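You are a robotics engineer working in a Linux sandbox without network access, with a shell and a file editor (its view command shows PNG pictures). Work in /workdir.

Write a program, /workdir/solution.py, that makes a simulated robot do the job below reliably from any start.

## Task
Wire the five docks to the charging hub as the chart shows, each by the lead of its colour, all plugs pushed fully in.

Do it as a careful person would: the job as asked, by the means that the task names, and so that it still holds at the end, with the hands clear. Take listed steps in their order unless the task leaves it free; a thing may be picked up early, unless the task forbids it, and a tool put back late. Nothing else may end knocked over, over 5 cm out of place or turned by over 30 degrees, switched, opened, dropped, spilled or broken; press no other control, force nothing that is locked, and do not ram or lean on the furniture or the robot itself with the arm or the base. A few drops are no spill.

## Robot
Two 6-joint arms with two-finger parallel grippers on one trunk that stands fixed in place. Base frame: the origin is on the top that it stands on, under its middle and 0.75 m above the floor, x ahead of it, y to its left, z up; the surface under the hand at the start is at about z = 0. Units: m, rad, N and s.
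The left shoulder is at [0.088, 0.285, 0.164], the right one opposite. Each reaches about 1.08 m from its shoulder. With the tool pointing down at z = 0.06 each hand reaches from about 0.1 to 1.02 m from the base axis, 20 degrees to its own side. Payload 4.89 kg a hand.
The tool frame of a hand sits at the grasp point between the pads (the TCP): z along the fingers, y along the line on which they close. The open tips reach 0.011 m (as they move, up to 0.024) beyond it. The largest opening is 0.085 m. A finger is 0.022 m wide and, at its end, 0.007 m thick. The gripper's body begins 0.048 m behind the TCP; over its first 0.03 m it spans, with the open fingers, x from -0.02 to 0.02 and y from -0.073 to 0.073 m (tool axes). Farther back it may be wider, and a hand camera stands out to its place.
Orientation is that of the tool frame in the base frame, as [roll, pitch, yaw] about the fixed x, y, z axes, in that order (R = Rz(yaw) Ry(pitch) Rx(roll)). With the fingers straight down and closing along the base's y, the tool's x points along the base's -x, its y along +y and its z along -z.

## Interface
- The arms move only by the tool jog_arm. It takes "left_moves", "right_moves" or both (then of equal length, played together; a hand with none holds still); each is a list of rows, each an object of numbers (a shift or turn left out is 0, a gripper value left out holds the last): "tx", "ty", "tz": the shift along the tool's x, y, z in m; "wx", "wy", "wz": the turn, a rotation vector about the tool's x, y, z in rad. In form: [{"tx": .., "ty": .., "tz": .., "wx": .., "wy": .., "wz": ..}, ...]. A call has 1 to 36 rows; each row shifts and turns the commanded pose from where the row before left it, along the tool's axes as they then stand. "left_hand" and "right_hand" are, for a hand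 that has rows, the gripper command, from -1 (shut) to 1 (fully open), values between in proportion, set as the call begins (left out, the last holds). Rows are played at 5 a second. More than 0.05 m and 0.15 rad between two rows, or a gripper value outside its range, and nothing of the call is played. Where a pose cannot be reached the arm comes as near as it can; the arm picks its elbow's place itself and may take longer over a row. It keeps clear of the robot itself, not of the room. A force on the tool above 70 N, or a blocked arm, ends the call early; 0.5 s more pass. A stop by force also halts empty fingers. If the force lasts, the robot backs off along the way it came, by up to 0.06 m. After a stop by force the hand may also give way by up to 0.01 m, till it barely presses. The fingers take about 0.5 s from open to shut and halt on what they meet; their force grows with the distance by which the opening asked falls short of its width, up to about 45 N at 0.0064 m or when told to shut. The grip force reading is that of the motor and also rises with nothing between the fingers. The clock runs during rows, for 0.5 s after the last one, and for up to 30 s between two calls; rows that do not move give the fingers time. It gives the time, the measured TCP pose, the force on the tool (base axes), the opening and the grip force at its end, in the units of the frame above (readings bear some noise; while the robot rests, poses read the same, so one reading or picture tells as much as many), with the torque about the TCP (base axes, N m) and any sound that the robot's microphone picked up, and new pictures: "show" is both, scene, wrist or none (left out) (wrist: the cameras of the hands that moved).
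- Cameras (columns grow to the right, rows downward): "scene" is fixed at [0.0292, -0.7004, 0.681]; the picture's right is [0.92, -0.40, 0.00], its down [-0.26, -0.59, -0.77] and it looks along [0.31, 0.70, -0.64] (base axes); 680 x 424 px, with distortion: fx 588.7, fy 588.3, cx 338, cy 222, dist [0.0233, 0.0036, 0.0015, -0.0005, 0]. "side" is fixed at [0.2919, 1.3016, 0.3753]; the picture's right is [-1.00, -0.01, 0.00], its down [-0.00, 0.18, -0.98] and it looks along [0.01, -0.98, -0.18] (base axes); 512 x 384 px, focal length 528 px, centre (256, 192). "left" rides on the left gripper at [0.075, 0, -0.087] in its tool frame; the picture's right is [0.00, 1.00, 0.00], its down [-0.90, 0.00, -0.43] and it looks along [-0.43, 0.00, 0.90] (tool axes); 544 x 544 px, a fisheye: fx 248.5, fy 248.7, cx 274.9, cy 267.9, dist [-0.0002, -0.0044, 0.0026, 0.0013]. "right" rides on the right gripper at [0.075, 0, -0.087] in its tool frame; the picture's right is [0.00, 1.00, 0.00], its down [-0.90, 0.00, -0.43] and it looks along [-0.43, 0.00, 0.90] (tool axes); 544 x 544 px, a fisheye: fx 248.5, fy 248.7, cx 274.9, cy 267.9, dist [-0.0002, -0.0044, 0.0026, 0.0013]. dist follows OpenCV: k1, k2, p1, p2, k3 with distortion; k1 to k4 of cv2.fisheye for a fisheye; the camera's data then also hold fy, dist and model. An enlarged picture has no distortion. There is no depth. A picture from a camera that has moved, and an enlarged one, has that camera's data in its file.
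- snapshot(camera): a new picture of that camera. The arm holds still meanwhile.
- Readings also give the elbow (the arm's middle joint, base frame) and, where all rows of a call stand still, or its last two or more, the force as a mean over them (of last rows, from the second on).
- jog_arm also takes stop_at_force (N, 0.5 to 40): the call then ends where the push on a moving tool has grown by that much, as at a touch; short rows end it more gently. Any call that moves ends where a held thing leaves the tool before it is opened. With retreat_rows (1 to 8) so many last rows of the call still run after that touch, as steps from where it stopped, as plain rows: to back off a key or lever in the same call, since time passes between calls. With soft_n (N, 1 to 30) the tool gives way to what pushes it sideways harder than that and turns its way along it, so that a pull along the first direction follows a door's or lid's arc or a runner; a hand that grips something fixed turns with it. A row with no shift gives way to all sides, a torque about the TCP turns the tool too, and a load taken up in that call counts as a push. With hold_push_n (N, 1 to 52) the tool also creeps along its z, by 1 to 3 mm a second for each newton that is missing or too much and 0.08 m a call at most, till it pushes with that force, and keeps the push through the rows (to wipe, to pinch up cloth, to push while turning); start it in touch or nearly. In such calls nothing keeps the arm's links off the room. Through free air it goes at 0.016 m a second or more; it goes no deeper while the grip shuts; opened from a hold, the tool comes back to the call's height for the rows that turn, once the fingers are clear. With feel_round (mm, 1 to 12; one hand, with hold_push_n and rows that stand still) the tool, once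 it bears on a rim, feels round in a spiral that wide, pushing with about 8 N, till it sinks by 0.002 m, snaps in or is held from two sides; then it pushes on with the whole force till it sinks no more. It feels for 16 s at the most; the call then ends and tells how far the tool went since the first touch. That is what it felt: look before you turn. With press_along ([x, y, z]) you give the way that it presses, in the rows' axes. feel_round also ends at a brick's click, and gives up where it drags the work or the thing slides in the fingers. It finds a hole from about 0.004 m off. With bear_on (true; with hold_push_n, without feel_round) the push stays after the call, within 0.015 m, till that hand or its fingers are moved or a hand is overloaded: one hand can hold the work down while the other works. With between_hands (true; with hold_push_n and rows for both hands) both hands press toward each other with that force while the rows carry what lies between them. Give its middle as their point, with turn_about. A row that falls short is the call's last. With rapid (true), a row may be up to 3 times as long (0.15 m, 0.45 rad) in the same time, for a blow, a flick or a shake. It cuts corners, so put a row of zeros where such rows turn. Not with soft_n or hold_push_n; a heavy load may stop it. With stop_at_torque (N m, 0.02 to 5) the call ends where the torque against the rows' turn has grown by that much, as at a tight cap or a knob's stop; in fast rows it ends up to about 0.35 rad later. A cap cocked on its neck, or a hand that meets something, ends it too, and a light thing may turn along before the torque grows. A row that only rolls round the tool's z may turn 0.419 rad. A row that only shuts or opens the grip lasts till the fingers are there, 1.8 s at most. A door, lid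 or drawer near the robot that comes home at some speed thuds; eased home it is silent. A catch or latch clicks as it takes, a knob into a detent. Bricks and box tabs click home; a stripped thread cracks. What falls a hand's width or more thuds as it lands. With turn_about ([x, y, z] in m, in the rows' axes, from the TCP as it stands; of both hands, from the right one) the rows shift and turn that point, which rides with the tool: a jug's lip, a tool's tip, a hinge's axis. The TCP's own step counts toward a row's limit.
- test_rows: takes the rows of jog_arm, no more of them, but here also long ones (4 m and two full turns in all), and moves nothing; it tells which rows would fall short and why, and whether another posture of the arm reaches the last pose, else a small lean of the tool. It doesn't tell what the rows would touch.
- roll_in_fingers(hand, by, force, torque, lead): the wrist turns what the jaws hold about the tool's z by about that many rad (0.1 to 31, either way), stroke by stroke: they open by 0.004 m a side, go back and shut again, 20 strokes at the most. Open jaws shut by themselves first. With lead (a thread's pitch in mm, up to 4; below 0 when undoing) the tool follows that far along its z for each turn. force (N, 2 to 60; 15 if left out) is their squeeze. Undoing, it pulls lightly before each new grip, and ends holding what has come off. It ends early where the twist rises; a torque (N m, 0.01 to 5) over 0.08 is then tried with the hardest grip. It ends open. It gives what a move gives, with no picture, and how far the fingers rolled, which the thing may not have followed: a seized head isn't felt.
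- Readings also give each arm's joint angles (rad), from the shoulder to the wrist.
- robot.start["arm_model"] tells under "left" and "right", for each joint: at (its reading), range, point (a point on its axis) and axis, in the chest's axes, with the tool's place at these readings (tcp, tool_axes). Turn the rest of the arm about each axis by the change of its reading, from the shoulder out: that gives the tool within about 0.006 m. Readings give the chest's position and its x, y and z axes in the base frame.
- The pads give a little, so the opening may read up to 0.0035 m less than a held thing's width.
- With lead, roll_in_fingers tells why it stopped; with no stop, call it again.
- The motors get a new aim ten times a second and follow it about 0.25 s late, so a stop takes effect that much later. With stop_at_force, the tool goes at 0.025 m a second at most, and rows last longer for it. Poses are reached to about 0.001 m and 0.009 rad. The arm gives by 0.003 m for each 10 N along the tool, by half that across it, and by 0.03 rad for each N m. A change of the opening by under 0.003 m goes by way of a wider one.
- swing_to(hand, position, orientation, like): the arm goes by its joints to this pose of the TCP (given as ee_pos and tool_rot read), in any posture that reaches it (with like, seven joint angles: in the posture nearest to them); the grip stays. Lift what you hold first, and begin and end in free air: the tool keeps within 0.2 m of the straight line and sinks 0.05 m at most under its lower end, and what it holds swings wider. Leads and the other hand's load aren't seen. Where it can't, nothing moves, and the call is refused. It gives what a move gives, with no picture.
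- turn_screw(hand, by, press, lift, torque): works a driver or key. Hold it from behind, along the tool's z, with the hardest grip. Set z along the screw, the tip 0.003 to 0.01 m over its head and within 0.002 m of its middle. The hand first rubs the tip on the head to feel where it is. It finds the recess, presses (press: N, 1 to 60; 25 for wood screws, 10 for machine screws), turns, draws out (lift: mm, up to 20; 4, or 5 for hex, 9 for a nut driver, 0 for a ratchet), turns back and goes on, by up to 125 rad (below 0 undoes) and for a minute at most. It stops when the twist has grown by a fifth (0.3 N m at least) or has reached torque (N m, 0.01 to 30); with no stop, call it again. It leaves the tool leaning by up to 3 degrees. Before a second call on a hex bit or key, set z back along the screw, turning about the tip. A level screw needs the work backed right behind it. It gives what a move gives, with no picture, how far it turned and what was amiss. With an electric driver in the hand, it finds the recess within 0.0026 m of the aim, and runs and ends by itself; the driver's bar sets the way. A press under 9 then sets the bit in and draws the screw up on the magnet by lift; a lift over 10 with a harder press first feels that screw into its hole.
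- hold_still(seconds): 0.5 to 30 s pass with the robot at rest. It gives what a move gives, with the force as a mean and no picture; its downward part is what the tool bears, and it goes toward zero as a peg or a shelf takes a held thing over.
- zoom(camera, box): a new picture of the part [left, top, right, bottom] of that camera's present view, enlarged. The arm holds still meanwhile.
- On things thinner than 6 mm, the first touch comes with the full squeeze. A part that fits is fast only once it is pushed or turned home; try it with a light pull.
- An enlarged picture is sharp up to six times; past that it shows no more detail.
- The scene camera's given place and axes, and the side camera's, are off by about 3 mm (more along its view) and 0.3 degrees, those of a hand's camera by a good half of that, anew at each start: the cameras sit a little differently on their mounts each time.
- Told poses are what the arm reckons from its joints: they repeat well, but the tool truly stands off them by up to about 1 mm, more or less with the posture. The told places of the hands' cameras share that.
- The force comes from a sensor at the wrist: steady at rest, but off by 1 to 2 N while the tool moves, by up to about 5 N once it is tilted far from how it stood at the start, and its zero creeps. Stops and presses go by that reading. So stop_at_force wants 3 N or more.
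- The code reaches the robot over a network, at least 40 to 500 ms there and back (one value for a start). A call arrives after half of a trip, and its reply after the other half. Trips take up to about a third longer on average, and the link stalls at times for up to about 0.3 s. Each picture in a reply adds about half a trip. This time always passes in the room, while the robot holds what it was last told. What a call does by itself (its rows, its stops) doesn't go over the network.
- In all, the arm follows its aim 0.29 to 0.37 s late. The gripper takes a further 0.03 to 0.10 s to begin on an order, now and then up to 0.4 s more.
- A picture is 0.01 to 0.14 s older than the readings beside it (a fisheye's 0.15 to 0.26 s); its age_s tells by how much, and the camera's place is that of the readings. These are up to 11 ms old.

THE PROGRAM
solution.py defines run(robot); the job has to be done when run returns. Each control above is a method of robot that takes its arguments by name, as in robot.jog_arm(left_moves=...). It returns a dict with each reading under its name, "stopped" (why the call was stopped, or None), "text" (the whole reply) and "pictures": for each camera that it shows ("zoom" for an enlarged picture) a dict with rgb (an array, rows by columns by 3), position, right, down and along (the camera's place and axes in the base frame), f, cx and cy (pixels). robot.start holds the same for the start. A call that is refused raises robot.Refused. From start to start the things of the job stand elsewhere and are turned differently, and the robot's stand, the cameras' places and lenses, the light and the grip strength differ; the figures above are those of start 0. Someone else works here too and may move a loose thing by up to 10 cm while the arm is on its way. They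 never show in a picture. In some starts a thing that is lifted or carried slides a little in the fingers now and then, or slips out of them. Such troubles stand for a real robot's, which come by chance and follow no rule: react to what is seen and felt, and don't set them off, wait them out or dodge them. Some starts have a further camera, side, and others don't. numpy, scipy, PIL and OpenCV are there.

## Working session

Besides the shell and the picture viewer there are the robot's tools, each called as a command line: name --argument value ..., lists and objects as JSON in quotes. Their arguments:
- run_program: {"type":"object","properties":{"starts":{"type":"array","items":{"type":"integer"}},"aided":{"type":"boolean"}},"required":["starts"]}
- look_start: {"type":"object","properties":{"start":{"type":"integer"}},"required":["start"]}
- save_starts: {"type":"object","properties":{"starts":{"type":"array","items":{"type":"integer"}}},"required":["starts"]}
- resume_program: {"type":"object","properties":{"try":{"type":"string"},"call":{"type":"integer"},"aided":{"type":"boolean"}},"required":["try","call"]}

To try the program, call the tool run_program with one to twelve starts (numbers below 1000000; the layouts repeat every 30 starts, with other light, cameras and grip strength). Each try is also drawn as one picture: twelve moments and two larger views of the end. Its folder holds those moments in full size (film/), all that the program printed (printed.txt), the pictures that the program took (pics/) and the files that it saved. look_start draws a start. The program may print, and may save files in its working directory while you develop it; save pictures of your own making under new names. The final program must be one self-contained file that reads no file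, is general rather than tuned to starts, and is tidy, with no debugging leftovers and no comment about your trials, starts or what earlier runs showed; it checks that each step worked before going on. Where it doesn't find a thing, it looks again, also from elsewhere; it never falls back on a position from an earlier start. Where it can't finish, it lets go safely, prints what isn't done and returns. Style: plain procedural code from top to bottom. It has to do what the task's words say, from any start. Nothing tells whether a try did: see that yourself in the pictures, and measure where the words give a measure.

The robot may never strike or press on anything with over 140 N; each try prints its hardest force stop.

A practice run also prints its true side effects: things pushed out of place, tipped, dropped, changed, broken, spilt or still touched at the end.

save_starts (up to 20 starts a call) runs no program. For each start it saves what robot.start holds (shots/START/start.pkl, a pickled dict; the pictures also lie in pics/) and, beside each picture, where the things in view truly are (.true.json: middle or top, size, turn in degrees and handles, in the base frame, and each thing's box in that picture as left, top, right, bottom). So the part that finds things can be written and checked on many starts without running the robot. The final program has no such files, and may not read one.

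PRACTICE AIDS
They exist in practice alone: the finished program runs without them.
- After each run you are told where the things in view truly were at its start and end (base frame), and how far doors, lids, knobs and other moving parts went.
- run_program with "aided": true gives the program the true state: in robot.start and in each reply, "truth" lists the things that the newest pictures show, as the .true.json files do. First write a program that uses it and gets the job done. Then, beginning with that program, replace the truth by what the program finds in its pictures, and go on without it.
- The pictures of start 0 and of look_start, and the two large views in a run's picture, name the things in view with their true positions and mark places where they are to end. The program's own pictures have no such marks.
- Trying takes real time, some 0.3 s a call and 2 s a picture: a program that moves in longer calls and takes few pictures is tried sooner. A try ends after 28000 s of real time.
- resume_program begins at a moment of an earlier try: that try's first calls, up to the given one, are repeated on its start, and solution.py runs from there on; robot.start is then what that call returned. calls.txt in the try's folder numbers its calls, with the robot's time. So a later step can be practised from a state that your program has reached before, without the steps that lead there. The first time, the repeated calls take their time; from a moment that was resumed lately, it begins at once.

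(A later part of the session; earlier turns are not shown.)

```bash
cd /workdir; cat src/10_head.py src/20_geom.py src/30_move.py src/40_cam.py
```

```text
"""Wires five docks to a charging hub as the chart shows.

The sockets face upward and the plugs lie flat, so each plug is taken with the hand leaning over
its cable, swung tip-down and felt into its socket. A plug that cannot be taken like that is first
laid down elsewhere.

A pose is [x, y, z, roll, tilt, yaw]. Yaw is the heading of the hand's camera side, tilt leans the
fingers toward that side, and roll = tilt = 0 has them straight down.
"""
import cv2
import numpy as np
from scipy import ndimage
from scipy.optimize import least_squares, linear_sum_assignment
from scipy.spatial.transform import Rotation

UP = np.array([0.0, 0.0, 1.0])
SIDE = {"left": 1, "right": -1}
OTHER = {"left": "right", "right": "left"}

# Sizes of the parts.
DECK = 0.030
PORT_PITCH = 0.040
BODY = 0.025
PLUGS = {
    "wide": {"width": 0.017, "thick": 0.009, "tip": 0.009},
    "flat": {"width": 0.013, "thick": 0.008, "tip": 0.006},
    "round": {"width": 0.011, "thick": 0.011, "tip": 0.010},
}
TETHER = 0.30

FINGER_REACH = 0.024
GRASP_TILT = np.radians(55)
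CRUISE = 0.14
HANG = 0.42

world = {}


class Trouble(Exception):
    """A step did not work; the caller looks again."""


# ---------------------------------------------------------------- geometry and clearance

def unit(v):
    return np.asarray(v, float) / np.linalg.norm(v)


def heading(yaw):
    return np.array([np.cos(yaw), np.sin(yaw), 0.0])


def wrap(angle):
    return (angle + np.pi) % (2 * np.pi) - np.pi


def make_pose(place, tilt, yaw, roll=0.0):
    return np.array([*place, roll, tilt, yaw], float)


def axes_of(pose):
    return Rotation.from_euler("xyz", [np.pi + pose[3], -pose[4], pose[5]]).as_matrix()


def measured(hand):
    roll, pitch, yaw = world["reply"][hand + "_tool_rot"]
    return make_pose(world["reply"][hand + "_ee_pos"], -pitch, yaw, wrap(roll - np.pi))


def beads(start, end, radius, count):
    """A row of spheres [x, y, z, radius] that stands for a link."""
    share = np.linspace(0, 1, count)[:, None]
    return np.c_[(1 - share) * start + share * end, np.full(count, radius)]


HAND_BEADS = np.vstack([
    beads([0, 0, -0.115], [0, 0, -0.29], 0.042, 7),
    beads([0, -0.045, -0.055], [0, 0.045, -0.055], 0.022, 4),
    beads([0, -0.03, -0.09], [0, 0.03, -0.09], 0.025, 3),
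    beads([0.04, 0, -0.122], [0.068, 0, -0.105], 0.008, 3),
    beads([-0.045, -0.01, -0.094], [-0.045, 0.01, -0.094], 0.014, 2),
    [[0.08, 0, -0.098, 0.021]],
])
FINGER_BEADS = np.vstack([beads([0, y, -0.025], [0, y, 0.011], 0.012, 3) for y in (-0.018, 0.018)])
POST_BEADS = np.vstack([
    beads([0, 0, 0.1], [-0.15, 0, 0.75], 0.022, 22),
    beads([-0.04, 0, 0.09], [0.06, 0, 0.09], 0.032, 5),
    [[0, 0, 0.02, 0.052]],
])


def arm_shape(hand, pose):
    """The last joint's angle and the arm's spheres at this pose, or None if it is out of range."""
    side, shoulder, axes = SIDE[hand], world["shoulder"][hand], axes_of(pose)
    wrist = pose[:3] - 0.242 * axes[:, 2]
    out = wrist - shoulder
    if np.hypot(out[0], out[1]) < 0.17:
        return None
    ahead = heading(np.arctan2(out[1], out[0]) + side * np.arcsin(0.134 / np.hypot(out[0], out[1])))
    inward = side * np.array([ahead[1], -ahead[0], 0.0])
    if abs(inward @ axes[:, 2]) > 0.95:
        return None
    link = side * unit(np.cross(inward, axes[:, 2]))
    knuckle = wrist - 0.1 * link - 0.134 * inward
    span = np.linalg.norm(knuckle - shoulder)
    if not 0.135 < span < 0.795:
        return None
    lift = (np.arctan2((knuckle - shoulder) @ ahead, knuckle[2] - shoulder[2])
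            - np.arccos((0.425 ** 2 + span ** 2 - 0.392 ** 2) / (2 * 0.425 * span)))
    elbow = shoulder + 0.425 * (ahead * np.sin(lift) + UP * np.cos(lift))
    return {
        "twist": -side * np.arctan2(link @ axes[:, 1], -link @ axes[:, 0]),
        "fingers": np.c_[pose[:3] + FINGER_BEADS[:, :3] @ axes.T, FINGER_BEADS[:, 3]],
        "hand": np.c_[pose[:3] + HAND_BEADS[:, :3] @ axes.T, HAND_BEADS[:, 3]],
        "wrist": np.vstack([beads(knuckle - 0.02 * inward, knuckle + 0.134 * inward, 0.047, 4),
                            beads(wrist - 0.12 * link, wrist, 0.045, 4)]),
        "forearm": beads(elbow, knuckle, 0.045, 9),
        "upper": np.vstack([beads(shoulder + 0.138 * inward, elbow + 0.138 * inward, 0.057, 9),
                            beads(shoulder, shoulder + 0.15 * inward, 0.065, 4),
                            beads(shoulder * [1, 1, 0], shoulder, 0.07, 4),
                            beads(elbow, elbow + 0.15 * inward, 0.062, 3)]),
    }


def bead_gap(some, others):
    apart = np.linalg.norm(some[:, None, :3] - others[None, :, :3], axis=2)
    return (apart - some[:, None, 3] - others[None, :, 3]).min()


def to_station(points):
    """Base coordinates to the hub's: origin under its middle port, x toward the docks."""
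    return (np.asarray(points) - world["origin"]) @ world["axes"]


def from_station(points):
    return np.asarray(points) @ world["axes"].T + world["origin"]


def box_gap(spheres, boxes):
    local = to_station(spheres[:, :3])[:, None]
    outside = np.maximum(np.maximum(boxes[None, :, 0] - local, local - boxes[None, :, 1]), 0)
    return (np.linalg.norm(outside, axis=2) - spheres[:, None, 3]).min()


def clearance(hand, pose, at_socket=False, idle=None):
    """How far the arm stays from all that it must not touch, and the last joint's angle.

    At a socket the hand may come close to the seated plugs and their cables.
    """
    shape = arm_shape(hand, pose)
    if shape is None or abs(shape["twist"]) > 2.98:
        return -1.0, 0.0
    front = np.vstack([shape["fingers"], shape["hand"], shape["wrist"]])
    moving = np.vstack([front, shape["forearm"]])
    bulky = np.vstack([shape["hand"][:7], shape["wrist"]])
    gaps = [bead_gap(front, shape["upper"]) - 0.025,
            bead_gap(shape["hand"][7:], shape["forearm"]) - 0.01,
            bead_gap(moving, POST_BEADS) - 0.008,
            (bulky[:, 2] - bulky[:, 3]).min() - 0.01,
            (shape["hand"][:, 2] - shape["hand"][:, 3]).min() - 0.005]
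    if idle is not None:
        gaps.append(bead_gap(moving, idle) - 0.03)
    if world["held"] and world["held"]["hand"] == hand and world["held"]["anchor"] is not None:
        gaps.append(TETHER - np.linalg.norm(pose[:3] - world["held"]["anchor"]))
    if at_socket:
        gaps.append(box_gap(moving[len(FINGER_BEADS):], world["fixtures"]))
    else:
        gaps.append(box_gap(moving, np.array([*world["fixtures"], *world["wiring"]])))
    return min(gaps), shape["twist"]


def idle_beads(hand, pose=None):
    shape = arm_shape(hand, measured(hand) if pose is None else pose)
    return np.vstack([shape[part] for part in ("fingers", "hand", "wrist", "forearm", "upper")])


def park_pose(hand):
    return make_pose([0.42, 0.56 * SIDE[hand], 0.36], 0.0, np.pi)


def reachable(hand, *poses, at_socket=False):
    idle = idle_beads(OTHER[hand], park_pose(OTHER[hand]))
    return all(clearance(hand, pose, at_socket, idle)[0] > 0 for pose in poses)


def leg(start, end):
    """The change of pose on a straight leg, turning the short way round."""
    return np.r_[end[:5] - start[:5], wrap(end[5] - start[5])]


def leg_length(start, end):
    """The least number of rows for a straight leg."""
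    change = leg(start, end)
    return max(np.linalg.norm(change[:3]) / 0.048, np.linalg.norm(change[3:]) / 0.125)


def path_is_clear(hand, path, at_socket=False):
    """Whether the straight legs are free; the arm may leave a tight place in which it stands."""
    idle = idle_beads(OTHER[hand])
    first, twist = clearance(hand, path[0], at_socket, idle)
    for start, end in zip(path, path[1:]):
        for pose in np.linspace(start, start + leg(start, end), int(1.5 * leg_length(start, end)) + 2)[1:]:
            gap, turned = clearance(hand, pose, at_socket, idle)
            near_start = np.linalg.norm(pose[:3] - path[0][:3]) < 0.1
            if gap < (min(first - 0.004, 0) if near_start else 0) or abs(turned - twist) > 1.5:
                return False
            twist = turned
    return True


def raised(pose, height):
    return np.r_[pose[:2], max(pose[2], height), pose[3:]]


def find_path(hand, start, goal, height):
    """Poses from start to goal: up to at least the height, across, and down. None if there is no way."""
    turn = wrap(goal[5] - start[5])
    for top in (height, *(h for h in (CRUISE, 0.26, 0.36, 0.46) if h > height)):
        for by_way_of in (None, [0.30, 0.0], [0.36, 0.18 * SIDE[hand]], [0.26, -0.12 * SIDE[hand]]):
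            for whole_turn in (turn, turn - np.sign(turn) * 2 * np.pi):
                across = [raised(start, top), raised(np.r_[goal[:5], start[5] + whole_turn], top)]
                if by_way_of is not None:
                    across[1:1] = [make_pose([*by_way_of, pose[2]], 0.0, pose[5]) for pose in across]
                if abs(whole_turn) > 3:
                    half = len(across) // 2
                    across.insert(half, (across[half - 1] + across[half]) / 2)
                if path_is_clear(hand, [start, *across, goal]):
                    return [*across, goal]
    return None


# ---------------------------------------------------------------- moving

def call(name, **arguments):
    """Runs a control of the robot and notes its readings and sounds."""
    reply = getattr(world["robot"], name)(**arguments)
    if "left_ee_pos" in reply:
        world["reply"] = reply
    for line in reply["text"].splitlines():
        if line.startswith("heard"):
            world["sounds"] += [sound for sound in ("snap", "pop") if sound in line]
    return reply


def row_between(start, end):
    before, after = axes_of(start), axes_of(end)
    shift = before.T @ (end[:3] - start[:3])
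    turn = Rotation.from_matrix(before.T @ after).as_rotvec()
    return dict(zip(("tx", "ty", "tz", "wx", "wy", "wz"), map(float, [*shift, *turn])))


def jog(hand, rows, **options):
    return call("jog_arm", **{hand + "_moves": rows}, **options)


def follow(hand, path, pace=1.0, **options):
    """Moves through the poses on straight legs. Returns why the robot stopped early, or None.

    A pace under 0.6 eases each leg in and out, so that a hanging lead stays calm.
    """
    poses = [measured(hand)]
    for end in path:
        start = poses[-1]
        share = np.linspace(0, 1, int(np.ceil(leg_length(start, end) / pace - 1e-6)) + 1)[1:]
        if pace < 0.6 and "stop_at_force" not in options:
            share = (1 - np.cos(np.pi * share)) / 2
        poses += [start + s * leg(start, end) for s in share]
    poses += [poses[-1]] * 2
    rows = [row_between(a, b) for a, b in zip(poses, poses[1:])]
    for first in range(0, len(rows), 36):
        reply = jog(hand, rows[first:first + 36], **options)
        if reply["stopped"]:
            return reply["stopped"]
        if "out of reach" in reply["text"] and leg_length(measured(hand), poses[:first + 37][-1]) > 0.25:
            return "out of reach"
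    return "the hand fell short" if leg_length(measured(hand), poses[-1]) > 0.25 else None


def shift(hand, offset, pace=1.0, **options):
    return follow(hand, [measured(hand) + np.r_[offset, 0, 0, 0]], pace, **options)


def travel(hand, goal, height=CRUISE, pace=1.0):
    """Takes the hand to a pose by a free way, with the other arm parked."""
    idle = OTHER[hand]
    for mover, end, floor in ((idle, park_pose(idle), CRUISE), (hand, goal, height)):
        if leg_length(measured(mover), end) < 0.25:
            continue
        path = find_path(mover, measured(mover), end, floor)
        if path is None:
            raise Trouble(f"no free way for the {mover} hand")
        stopped = follow(mover, path, pace if mover == hand else 1.0)
        if stopped:
            raise Trouble(f"the {mover} hand did not arrive: {stopped}")
    world["out"] = hand


def hands():
    """Both hands, first the one that is not parked."""
    return [world["out"], OTHER[world["out"]]]


def finger_order(opening):
    return float(np.clip(2 * opening / 0.085 - 1, -1, 1))


def set_fingers(hand, opening):
    """Opens or shuts the fingers and returns the width that they read."""
    jog(hand, [{}] * 2, **{hand + "_hand": finger_order(opening)})
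    return world["reply"][hand + "_grip_width"]


# ---------------------------------------------------------------- cameras

def mounted(hand):
    """Place and axes (rows: right, down, along) of the hand's camera in the tool frame, as corrected."""
    place, axes = world["mount"][hand]
    error = world["camera error"][hand]
    return place + error[:3] @ axes, Rotation.from_rotvec(error[3:]).as_matrix() @ axes


def as_view(hand, picture):
    return {**picture, "hand": hand, "told": (np.array(picture["position"], float), np.array(
        [picture["right"], picture["down"], picture["along"]], float))}


def eye(view):
    place, axes = view["told"]
    error = world["camera error"][view["hand"]]
    return place + error[:3] @ axes, Rotation.from_rotvec(error[3:]).as_matrix() @ axes


def project(view, points):
    place, axes = eye(view)
    local = (np.asarray(points, float) - place) @ axes.T
    x, y, z = local[..., 0], local[..., 1], local[..., 2]
    if view.get("model") == "fisheye":
        radius = np.hypot(x, y) + 1e-9
        angle = np.arctan2(radius, z)
        scale = angle * np.polyval([*view["dist"][::-1], 1], angle ** 2) / radius
    else:
        scale = 1 / np.maximum(z, 1e-6)
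    return np.stack([view["cx"] + view["f"] * x * scale,
                     view["cy"] + view.get("fy", view["f"]) * y * scale], axis=-1)


def sight_line(view, point):
    place = eye(view)[0]
    return place, unit(point - place)


def at_height(view, point, height):
    """Where the line of sight through a point crosses another height."""
    place, way = sight_line(view, point)
    return place + way * (height - place[2]) / way[2]


def sample(view, points, image=None):
    pixels = project(view, points).astype(np.float32)
    image = view["rgb"] if image is None else image
    return cv2.remap(image.astype(np.float32), pixels[..., 0], pixels[..., 1], cv2.INTER_LINEAR)


def grid(middle, down, right, size, step):
    """The points of a flat patch, rows along down and columns along right."""
    rows, columns = (np.arange(-round(s / step / 2), round(s / step / 2) + 1) * step for s in size)
    return middle + rows[:, None, None] * np.asarray(down) + columns[None, :, None] * np.asarray(right)


def grid_point(points, row, column):
    return points[0, 0] + row * (points[1, 0] - points[0, 0]) + column * (points[0, 1] - points[0, 0])


def snapshot(hand):
    return as_view(hand, call("snapshot", camera=hand)["pictures"][hand])


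def zoom(hand, middle, radius):
    """An enlarged picture of the ball of this radius round a point."""
    pose, (place, axes) = measured(hand), world["mount"][hand]
    tool = axes_of(pose)
    now = {**world["lens"][hand], "hand": hand, "told": (pose[:3] + tool @ place, axes @ tool.T)}
    half = max(45.0, now["f"] * radius / np.linalg.norm(middle - now["told"][0]))
    rows, columns = world["lens"][hand]["rgb"].shape[:2]
    u, v = np.clip(project(now, middle), half, [columns - half, rows - half])
    box = [int(round(edge)) for edge in (u - half, v - half, u + half, v + half)]
    return as_view(hand, call("zoom", camera=hand, box=box)["pictures"]["zoom"])


def camera_pose(hand, place, tilt, yaw):
    """The pose that puts the hand's camera at a place."""
    pose = make_pose(place, tilt, yaw)
    pose[:3] -= axes_of(pose) @ mounted(hand)[0]
    return pose
```

```bash
cd /workdir; cat src/70_handle.py src/75_insert.py src/80_init.py src/90_run.py; cat w/dbg.py
```

```text
# ---------------------------------------------------------------- taking up and laying down

def yaw_of(way):
    return np.arctan2(way[1], way[0])


def anchor_of(lead):
    """Where the lead is fast, if one of its plugs is seated."""
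    seated = [lead[end] for end in ("hub", "dock") if lead[end].get("seated")]
    return seated[0]["place"] + 0.036 * UP if seated else None


def find_plug(lead, kind):
    """The lead's loose plug of this kind; failing that, its other loose plug."""
    kinds = [lead[end]["kind"] for end in ("hub", "dock") if not lead[end].get("seated")]
    x, y = lead["last seen"][:2]
    front = world["origin"][0] - 0.09
    other = None
    for number, place in enumerate(([np.clip(x, 0.22, 0.42), np.clip(0.7 * y, -0.2, 0.2)], [front, 0.0], [0.34, 0.2],
                                    [0.34, -0.2], [front + 0.12, 0.0], [0.22, 0.1], [0.22, -0.1])):
        hand = stand([*place, 0.38], 0.1, np.pi)
        if not hand:
            continue
        table = world["table"] = table_map(snapshot(hand))
        for spot in plug_spots(table, lead["colour"]):
            plug = spot_plug(zoom(hand, spot, 0.045), lead["colour"], spot, kinds)
            if plug and plug["kind"] == kind:
                lead["last seen"] = plug["front"]
                return plug
            other = other or plug
        if other and number > 0:
            return other
    raise Trouble(f"no loose {lead['colour']} plug is to be seen")


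def grip_width(plug):
    return PLUGS[plug["kind"]]["thick" if plug["on_edge"] else "width"]


def crowded(plug, behind, length):
    """Whether something lies where the fingertips come down beside a plug."""
    across = np.cross(UP, plug["way"])
    bare = plug["shares"]["wood"] + plug["shares"]["shade"]
    for side in (-1, 1):
        middle = plug["front"] - behind * plug["way"] + side * (plug["seen width"] / 2 + 0.008) * across
        if (sample(plug["view"], grid(middle, plug["way"], across, (length, 0.011), 0.0005), bare) < 0.4).mean() > 0.04:
            return True
    return False


def leaning_grasp(front, way):
    """The hand leans over the cable, and a lower corner of each pad takes the plug's side."""
    pose = make_pose([*(front - 0.017 * way)[:2], 0.0015], GRASP_TILT, yaw_of(way))
    pose[:3] += axes_of(pose) @ [0.011, 0.0, 0.0005 - FINGER_REACH]
    return pose


def upright_grasp(front, way, about_turn, tips=0.0015):
    return make_pose([*(front - BODY / 2 * way)[:2], tips + FINGER_REACH], 0.0, yaw_of(way) + about_turn)


def above(pose, height):
    return pose + np.r_[0, 0, height, 0, 0, 0]


def socket_pose(socket, offset=(0.0, 0.0, 0.0)):
    """The pose with the tip of a plug in the leaning grasp at this offset from a socket's mouth."""
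    kind = PLUGS[socket["kind"]]
    grasp = leaning_grasp(np.zeros(3), heading(0.0))
    tip = axes_of(grasp).T @ ([kind["tip"], 0.0, kind["thick"] / 2] - grasp[:3])
    pose = make_pose(socket["place"] + world["axes"] @ offset, GRASP_TILT - np.pi / 2, world["yaw"] + np.pi)
    pose[:3] -= axes_of(pose) @ tip
    return pose


def can_grasp(hand, pose):
    return reachable(hand, pose, at_socket=True) and reachable(hand, above(pose, 0.04), above(pose, 0.1), raised(pose, CRUISE))


def hands_for(front, way, socket):
    """The hands that can take a plug lying like this and put it into the socket."""
    return [hand for hand in hands() if can_grasp(hand, leaning_grasp(front, way))
            and reachable(hand, socket_pose(socket), socket_pose(socket, [-0.012, 0, 0.07]), at_socket=True)]


def grasp(hand, lead, plug, pose_for):
    """Hovers over a plug, looks once more, and shuts the fingers on it."""
    travel(hand, above(pose_for(plug), 0.04))
    set_fingers(hand, 0.042)
    spot = np.r_[(plug["front"] - BODY / 2 * plug["way"])[:2], 0.005]
    kinds = [lead[end]["kind"] for end in ("hub", "dock") if not lead[end].get("seated")]
    now = spot_plug(zoom(hand, spot, 0.04), plug["colour"], spot, kinds)
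    if not now or np.linalg.norm(now["front"] - plug["front"]) > 0.012 or now["way"] @ plug["way"] < 0.95:
        raise Trouble("the plug is no longer where it was")
    if (now["kind"], now["on_edge"]) != (plug["kind"], plug["on_edge"]):
        raise Trouble("from close by the plug lies differently")
    pose, width = pose_for(now), grip_width(now)
    follow(hand, [above(pose, 0.02)], **{hand + "_hand": finger_order(width + 0.011)})
    if follow(hand, [pose], stop_at_force=6) and measured(hand)[2] > pose[2] + 0.0015:
        raise Trouble("the fingers came down on something")
    held = set_fingers(hand, 0.0)
    if abs(held - width) > 0.0022:
        set_fingers(hand, held + 0.01)
        raise Trouble(f"the fingers hold {held * 1000:.0f} mm in place of {width * 1000:.0f} mm")
    world["held"] = {"hand": hand, "lead": lead, "plug": now, "pose": pose, "anchor": anchor_of(lead)}
    inspect(hand)


def carry(hand, path, pace=0.5):
    if not path_is_clear(hand, [measured(hand), *path]):
        raise Trouble("no free way with the lead")
    stopped = follow(hand, path, pace)
    if stopped:
        raise Trouble(f"stopped while carrying: {stopped}")


def room_at(points, colour):
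    """How much bare table there is round each point, the lead of this colour aside."""
    map_points, shares, hidden = world["table"]
    bare = (cv2.blur(shares["wood"] + shares["shade"] + shares[colour], (3, 3)) > 0.5) & ~hidden
    room = ndimage.distance_transform_edt(bare) * 0.0015
    cells = (np.asarray(points) - map_points[0, 0]) @ -world["axes"][:, :2] / 0.0015
    return ndimage.map_coordinates(room, cells.T, order=1)


def by_room(lies, colour):
    """Sorts (front, way, liking) by the room for a plug that lies so."""
    rooms = [np.minimum(room_at([front - back * way for front, way, _ in lies], colour), 0.05) for back in (0.0, 0.035)]
    worth = np.minimum(*rooms) + [liking for _, _, liking in lies]
    return [lies[n][:2] for n in np.argsort(-worth)]


def hang_pose(place, yaw, height=HANG):
    return make_pose([place[0], place[1], height], 0.0, yaw)


def lift_whole(hand):
    """Lifts a lead by the plug in the hand till its other end hangs free."""
    pose = measured(hand)
    inward = np.array([0.3, 0.0]) - pose[:2]
    for share in (0.0, 0.2, 0.4, 0.7):
        top = hang_pose(pose[:2] + share * inward, pose[5])
        if reachable(hand, top) and find_path(hand, pose, top, 0.1):
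            return travel(hand, top, 0.1, 0.5)
    raise Trouble("no room to lift the lead")


def trail_path(landing, way, yaw):
    """Poses that set a hanging lead's lower end on the table and draw the cable out along a way."""
    return [hang_pose(landing, yaw), hang_pose(landing + 0.02 * way, yaw, 0.3), hang_pose(landing + 0.19 * way, yaw, 0.15)]


def lies_round(place, side):
    """Ways for a plug to lie before the hub, pointing away from a place."""
    return [(place * [1, 1, 0] + reach * heading(yaw), heading(yaw), -0.008 * abs(turn + side * 0.9) - 0.1 * abs(reach - 0.22))
            for turn in np.radians(np.arange(-90, 91, 10)) for reach in (0.18, 0.22, 0.25)
            for yaw in [world["yaw"] + np.pi + turn]]


def bring_to_hub(hand, lead):
    """Carries a lead by its wide plug to the hub, leaving the other plug where it is easily taken."""
    port, dock = lead["hub"]["place"], lead["dock"]["place"]
    lift_whole(hand)
    lies = [lie for lie in lies_round(port, np.sign(to_station(dock)[1] - to_station(port)[1]))
            if abs(lie[1] @ world["axes"][:, 1]) > 0.45]
    for front, way in by_room(lies, lead["colour"]):
        side = np.sign(way @ world["axes"][:, 1])
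        path = trail_path(front - 0.02 * way, -way, world["yaw"] - side * np.pi / 2)
        if reachable(hand, *path) and all(hands_for(front + slip * way, way, lead["dock"]) for slip in (-0.03, 0.02)):
            travel(hand, path[0], HANG, 0.35)
            carry(hand, path[1:], 0.4)
            lead["last seen"] = front
            return
    raise Trouble("no place for the lead's other end")


def lift_tethered(hand):
    pose, anchor = measured(hand), world["held"]["anchor"]
    nearer = raised(pose + np.r_[0.2 * (anchor - pose[:3])[:2], 0, 0, 0, 0], CRUISE)
    for path in ([above(pose, 0.04), nearer], [raised(pose, CRUISE)]):
        if path_is_clear(hand, [pose, *path]):
            return carry(hand, path)
    raise Trouble("no room to lift the plug")


def set_down(hand, pose):
    """Lowers the plug in the hand to the table at a pose and lets go."""
    travel(hand, above(pose, 0.03), min(measured(hand)[2], CRUISE), 0.5)
    follow(hand, [above(pose, -0.001)], stop_at_force=4)
    let_go(hand)


def let_go(hand):
    """Opens the fingers a little and draws them back."""
    world["held"] = None
    set_fingers(hand, world["reply"][hand + "_grip_width"] + 0.011)
    back = measured(hand) + np.r_[axes_of(measured(hand)) @ [0, 0, -0.035], 0, 0, 0]
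    follow(hand, [back, raised(back, CRUISE)], 0.7)


def lay_anew(hand, socket):
    """Lays the plug in the hand on bare table, flat, so that it can be taken for the socket."""
    held = world["held"]
    lead, plug, free = held["lead"], held["plug"], held["anchor"] is None
    if free:
        lies = [(np.array([x, y, 0.0]), heading(yaw), -0.03 * np.hypot(x - plug["front"][0], y - plug["front"][1]))
                for x in np.arange(0.12, world["origin"][0] - 0.06, 0.025) for y in np.arange(-0.2, 0.21, 0.025)
                for yaw in np.radians([-100, -70, 70, 100])]
        lift_whole(hand)
    else:
        lies = lies_round(held["anchor"], np.sign(to_station(plug["front"])[1]))
        if measured(hand)[2] < CRUISE - 0.01:
            lift_tethered(hand)
    for front, way in by_room(lies, lead["colour"]):
        turn = yaw_of(way) - yaw_of(plug["way"])
        offset = Rotation.from_euler("z", turn).apply(held["pose"][:3] - plug["front"] * [1, 1, 0])
        pose = make_pose(front + offset, held["pose"][4], held["pose"][5] + turn)
        rolls = [above(pose, -0.002) + [0, 0, 0, roll, 0, 0] for roll in (-0.8, 0.8)] if plug["on_edge"] else [pose]
        pose = next((pose for pose in rolls if can_grasp(hand, pose)), None)
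        if pose is None or not all(hands_for(front + slip * way, way, socket) for slip in (-0.015, 0.015)):
            continue
        if free:
            path = trail_path(front - 0.25 * way, way, pose[5])
            if not reachable(hand, *path) or box_gap(beads(front, front - 0.3 * way, 0.02, 8), FIXTURES) < 0 \
                    or bead_gap(beads(front, front - 0.3 * way, 0.02, 8), POST_BEADS) < 0:
                continue
            travel(hand, path[0], HANG, 0.35)
            carry(hand, path[1:], 0.4)
        lead["last seen"] = front
        return set_down(hand, pose)
    raise Trouble("no place to lay the plug")


def move_plug(lead, plug, socket):
    """Takes a plug from straight above and lays it elsewhere."""
    tips = 0.0043 if crowded(plug, BODY / 2, 0.024) else 0.0015
    near_hand = "left" if plug["front"][1] > 0 else "right"
    for hand in hands() if abs(plug["front"][1]) < 0.1 else (near_hand, OTHER[near_hand]):
        for about_turn in sorted((0.0, np.pi), key=lambda turn: np.cos(yaw_of(plug["way"]) + turn)):
            if can_grasp(hand, upright_grasp(plug["front"], plug["way"], about_turn, tips)):
                grasp(hand, lead, plug, lambda seen: upright_grasp(seen["front"], seen["way"], about_turn, tips))
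                return lay_anew(hand, socket)
    raise Trouble("no hand gets at the plug")


# ---------------------------------------------------------------- plugging in

def press(hand, force, **options):
    down = axes_of(measured(hand)).T @ -UP
    return jog(hand, [{}] * 3, hold_push_n=force, press_along=[float(part) for part in down], **options)


def plug_in(hand, socket):
    """Feels the plug in the hand into a socket, pushes it home and lets go."""
    tip = PLUGS[socket["kind"]]["tip"]
    travel(hand, socket_pose(socket, [-0.012, 0, 0.07]), CRUISE, 0.5)
    for come_from, radius in (([-0.012, 0.0], 4), ([-0.012, 0.008], 7)):
        follow(hand, [socket_pose(socket, [*come_from, 0.015])], 0.4, stop_at_force=8)
        if not follow(hand, [socket_pose(socket, [*come_from, -0.008])], 0.05, stop_at_force=3):
            raise Trouble("the plug did not touch down")
        deck = measured(hand)[2]
        extra = deck - socket_pose(socket)[2]
        follow(hand, [socket_pose(socket, [*come_from, extra + 0.002]), socket_pose(socket, [0, 0, extra + 0.002])], 0.2)
        world["sounds"].clear()
        follow(hand, [socket_pose(socket, [0, 0, extra - 0.003])], 0.04, stop_at_force=3)
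        inspect(hand)
        press(hand, 16, feel_round=radius)
        depth = deck - measured(hand)[2]
        print(f"{socket['kind']} extra {extra*1000:.1f} depth {depth*1000:.1f} {world['sounds']} off {(measured(hand)-socket_pose(socket))[:2]*1000}")
        if "snap" in world["sounds"]:
            socket["seated"] = True
            world["wiring"].append(to_station(socket["place"]) + [[-0.006, -0.01, -DECK], [0.006, 0.01, 0.045]])
            let_go(hand)
            return
        shift(hand, 0.02 * UP, 0.2)
    shift(hand, 0.06 * UP, 0.4)
    raise Trouble("the plug did not go in")


def tidy_up(socket):
    """After a step that failed: lays down what a hand still holds, and lifts the hands clear."""
    hand = world["out"]
    if world["held"] and world["reply"][hand + "_grip_width"] > 0.003:
        try:
            lay_anew(hand, socket)
        except Trouble as trouble:
            print(trouble)
            follow(hand, [np.r_[measured(hand)[:2], 0.03, measured(hand)[3:]]], stop_at_force=4)
            let_go(hand)
    world["held"] = None


def connect(lead, end):
    """Seats one end of a lead."""
    socket = lead[end]
    for _ in range(5):
        try:
            plug = find_plug(lead, socket["kind"])
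            ready = plug["kind"] == socket["kind"] and not plug["on_edge"] and not crowded(plug, 0.018, 0.012)
            able = hands_for(plug["front"], plug["way"], socket) if ready else []
            print(lead["colour"], end, plug["kind"], plug["on_edge"], ready, able, plug["front"], np.degrees(yaw_of(plug["way"])).round(), round(plug["misfit"], 2))
            if not able:
                move_plug(lead, plug, socket)
                continue
            grasp(able[0], lead, plug, lambda seen: leaning_grasp(seen["front"], seen["way"]))
            if anchor_of(lead) is None:
                bring_to_hub(able[0], lead)
            else:
                lift_tethered(able[0])
            plug_in(able[0], socket)
            return True
        except Trouble as trouble:
            print(f"{lead['colour']} lead, {end} end: {trouble}")
            tidy_up(socket)
    return False


# ---------------------------------------------------------------- the job

def set_up(robot):
    start = robot.start
    world.clear()
    world.update({"robot": robot, "reply": start, "sounds": [], "shoulder": {}, "mount": {},
                  "lens": {}, "camera error": {}, "wiring": [], "held": None, "out": "right",
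                  "fixtures": np.array([[[0.0, -1.0, 0.0], [1.0, 1.0, 0.2]]])})
    set_station([0, 0], 0.0)
    for hand in SIDE:
        pose = measured(hand)
        view = as_view(hand, start["pictures"][hand]) if hand in start["pictures"] else snapshot(hand)
        tool = axes_of(pose)
        world["lens"][hand] = view
        world["mount"][hand] = (tool.T @ (view["told"][0] - pose[:3]), view["told"][1] @ tool)
        world["camera error"][hand] = np.zeros(6)
        world["shoulder"][hand] = np.add(start["chest position"], start["arm_model"][hand]["point"][0])


def place_leads(leads):
    """Notes where each lead lies, and sorts those first that lie among the hub and the docks."""
    hand = stand(from_station([-0.05, 0.0, 0.42]), 0.05, np.pi)
    table = table_map(snapshot(hand))
    for lead in leads:
        spots = plug_spots(table, lead["colour"])
        lead["last seen"] = spots[0] if spots else from_station([-0.1, 0.0, 0.0])
        cable = table[0][(table[1][lead["colour"]] > 0.7) & ~table[2]]
        lead["rear"] = max((to_station(spot)[0] for spot in spots[:2]), default=-1)
    return sorted(leads, key=lambda lead: lead["rear"] < -0.03)


def run(robot):
    set_up(robot)
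    sockets = find_station()
    ports = measure_hub()
    docks = [measure_dock(rough) for rough in sockets]
    leads = place_leads(read_chart(ports, docks))
    print([(l["colour"], to_station(l["hub"]["place"])[1].round(3), to_station(l["dock"]["place"])[:2].round(4).tolist()) for l in leads])
    for lead in leads:
        if connect(lead, "hub"):
            connect(lead, "dock")
    hand = stand(from_station([-0.05, 0.0, 0.42]), 0.05, np.pi)
    snapshot(hand)
    travel(hand, park_pose(hand))


import time, pickle, json
np.set_printoptions(precision=4, suppress=True, linewidth=200)
_call = call
CAP = 950
DBG = {"n": 0, "truth": {}, "t0": time.time(), "pic": 0}
def log(*a):
    with open("log.txt", "a") as f:
        print(*a, file=f)
def call(name, **arguments):
    r = _call(name, **arguments)
    DBG["n"] += 1
    if r.get("clock", 0) > CAP:
        log("## CAP")
        raise SystemExit
    for t in r.get("truth") or []:
        DBG["truth"][t["name"]] = t
    if r.get("pictures"):
        DBG["pic"] += 1
        with open("truth.jsonl", "a") as f:
            f.write(json.dumps({"n": DBG["n"], "pic": DBG["pic"], "tag": DBG.get("tag"), "truth": r.get("truth"),
              "cam": {h: e.tolist() for h, e in world["camera error"].items()}, "origin": world["origin"].tolist(), "yaw": world.get("yaw", 0),
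              "hand": arguments.get("camera"), "pose": {h: measured(h).tolist() for h in SIDE}}) + "\n")
    ex = [l[:200] for l in r["text"].split("\n") if l and not l.startswith(("left_", "right_", "chest", "clock", "left j", "right j"))]
    hand = next((h for h in SIDE if h + "_moves" in arguments), None)
    if hand:
        m = measured(hand)
        log(f"  [{DBG['n']}] t={r['clock']} {hand} n={len(arguments[hand+'_moves'])} {m[:3]} {np.degrees(m[3:]).round(1)} F={r[hand+'_force']} w={r[hand+'_grip_width']}", {k: v for k, v in arguments.items() if not k.endswith("moves") and k != "press_along"} or "", ex or "")
    else:
        log(f"  [{DBG['n']}] pic{DBG['pic']} {name} {arguments}")
    return r
_print = print
def print(*a, **k):
    if "file" in k:
        return _print(*a, **k)
    log("##", round(world["reply"]["clock"]), *a)
def inspect(hand):
    held = world["held"]
    DBG["tag"] = "inhand " + held["lead"]["colour"] + " " + held["plug"]["kind"]
    pose = measured(hand)
    zoom(hand, pose[:3] + axes_of(pose) @ [-0.003, 0, 0.03], 0.04)
    DBG["tag"] = None
    t = DBG["truth"].get(held["lead"]["colour"] + (" wide" if held["plug"]["kind"] == "wide" else " small") + " plug")
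    if t:
        R = axes_of(pose)
        F = axes_of(make_pose([0, 0, 0], held["pose"][4], 0))
        log("## inhand pic", DBG["pic"], "centre(along,across,up)", (F @ R.T @ (np.array(t["centre"]) - pose[:3]) * 1e3).round(1), "yaw", t["yaw"], "tilt", t["tilt"], "hand tilt", np.degrees(pose[4]).round(1), "w", world["reply"][hand + "_grip_width"])
```

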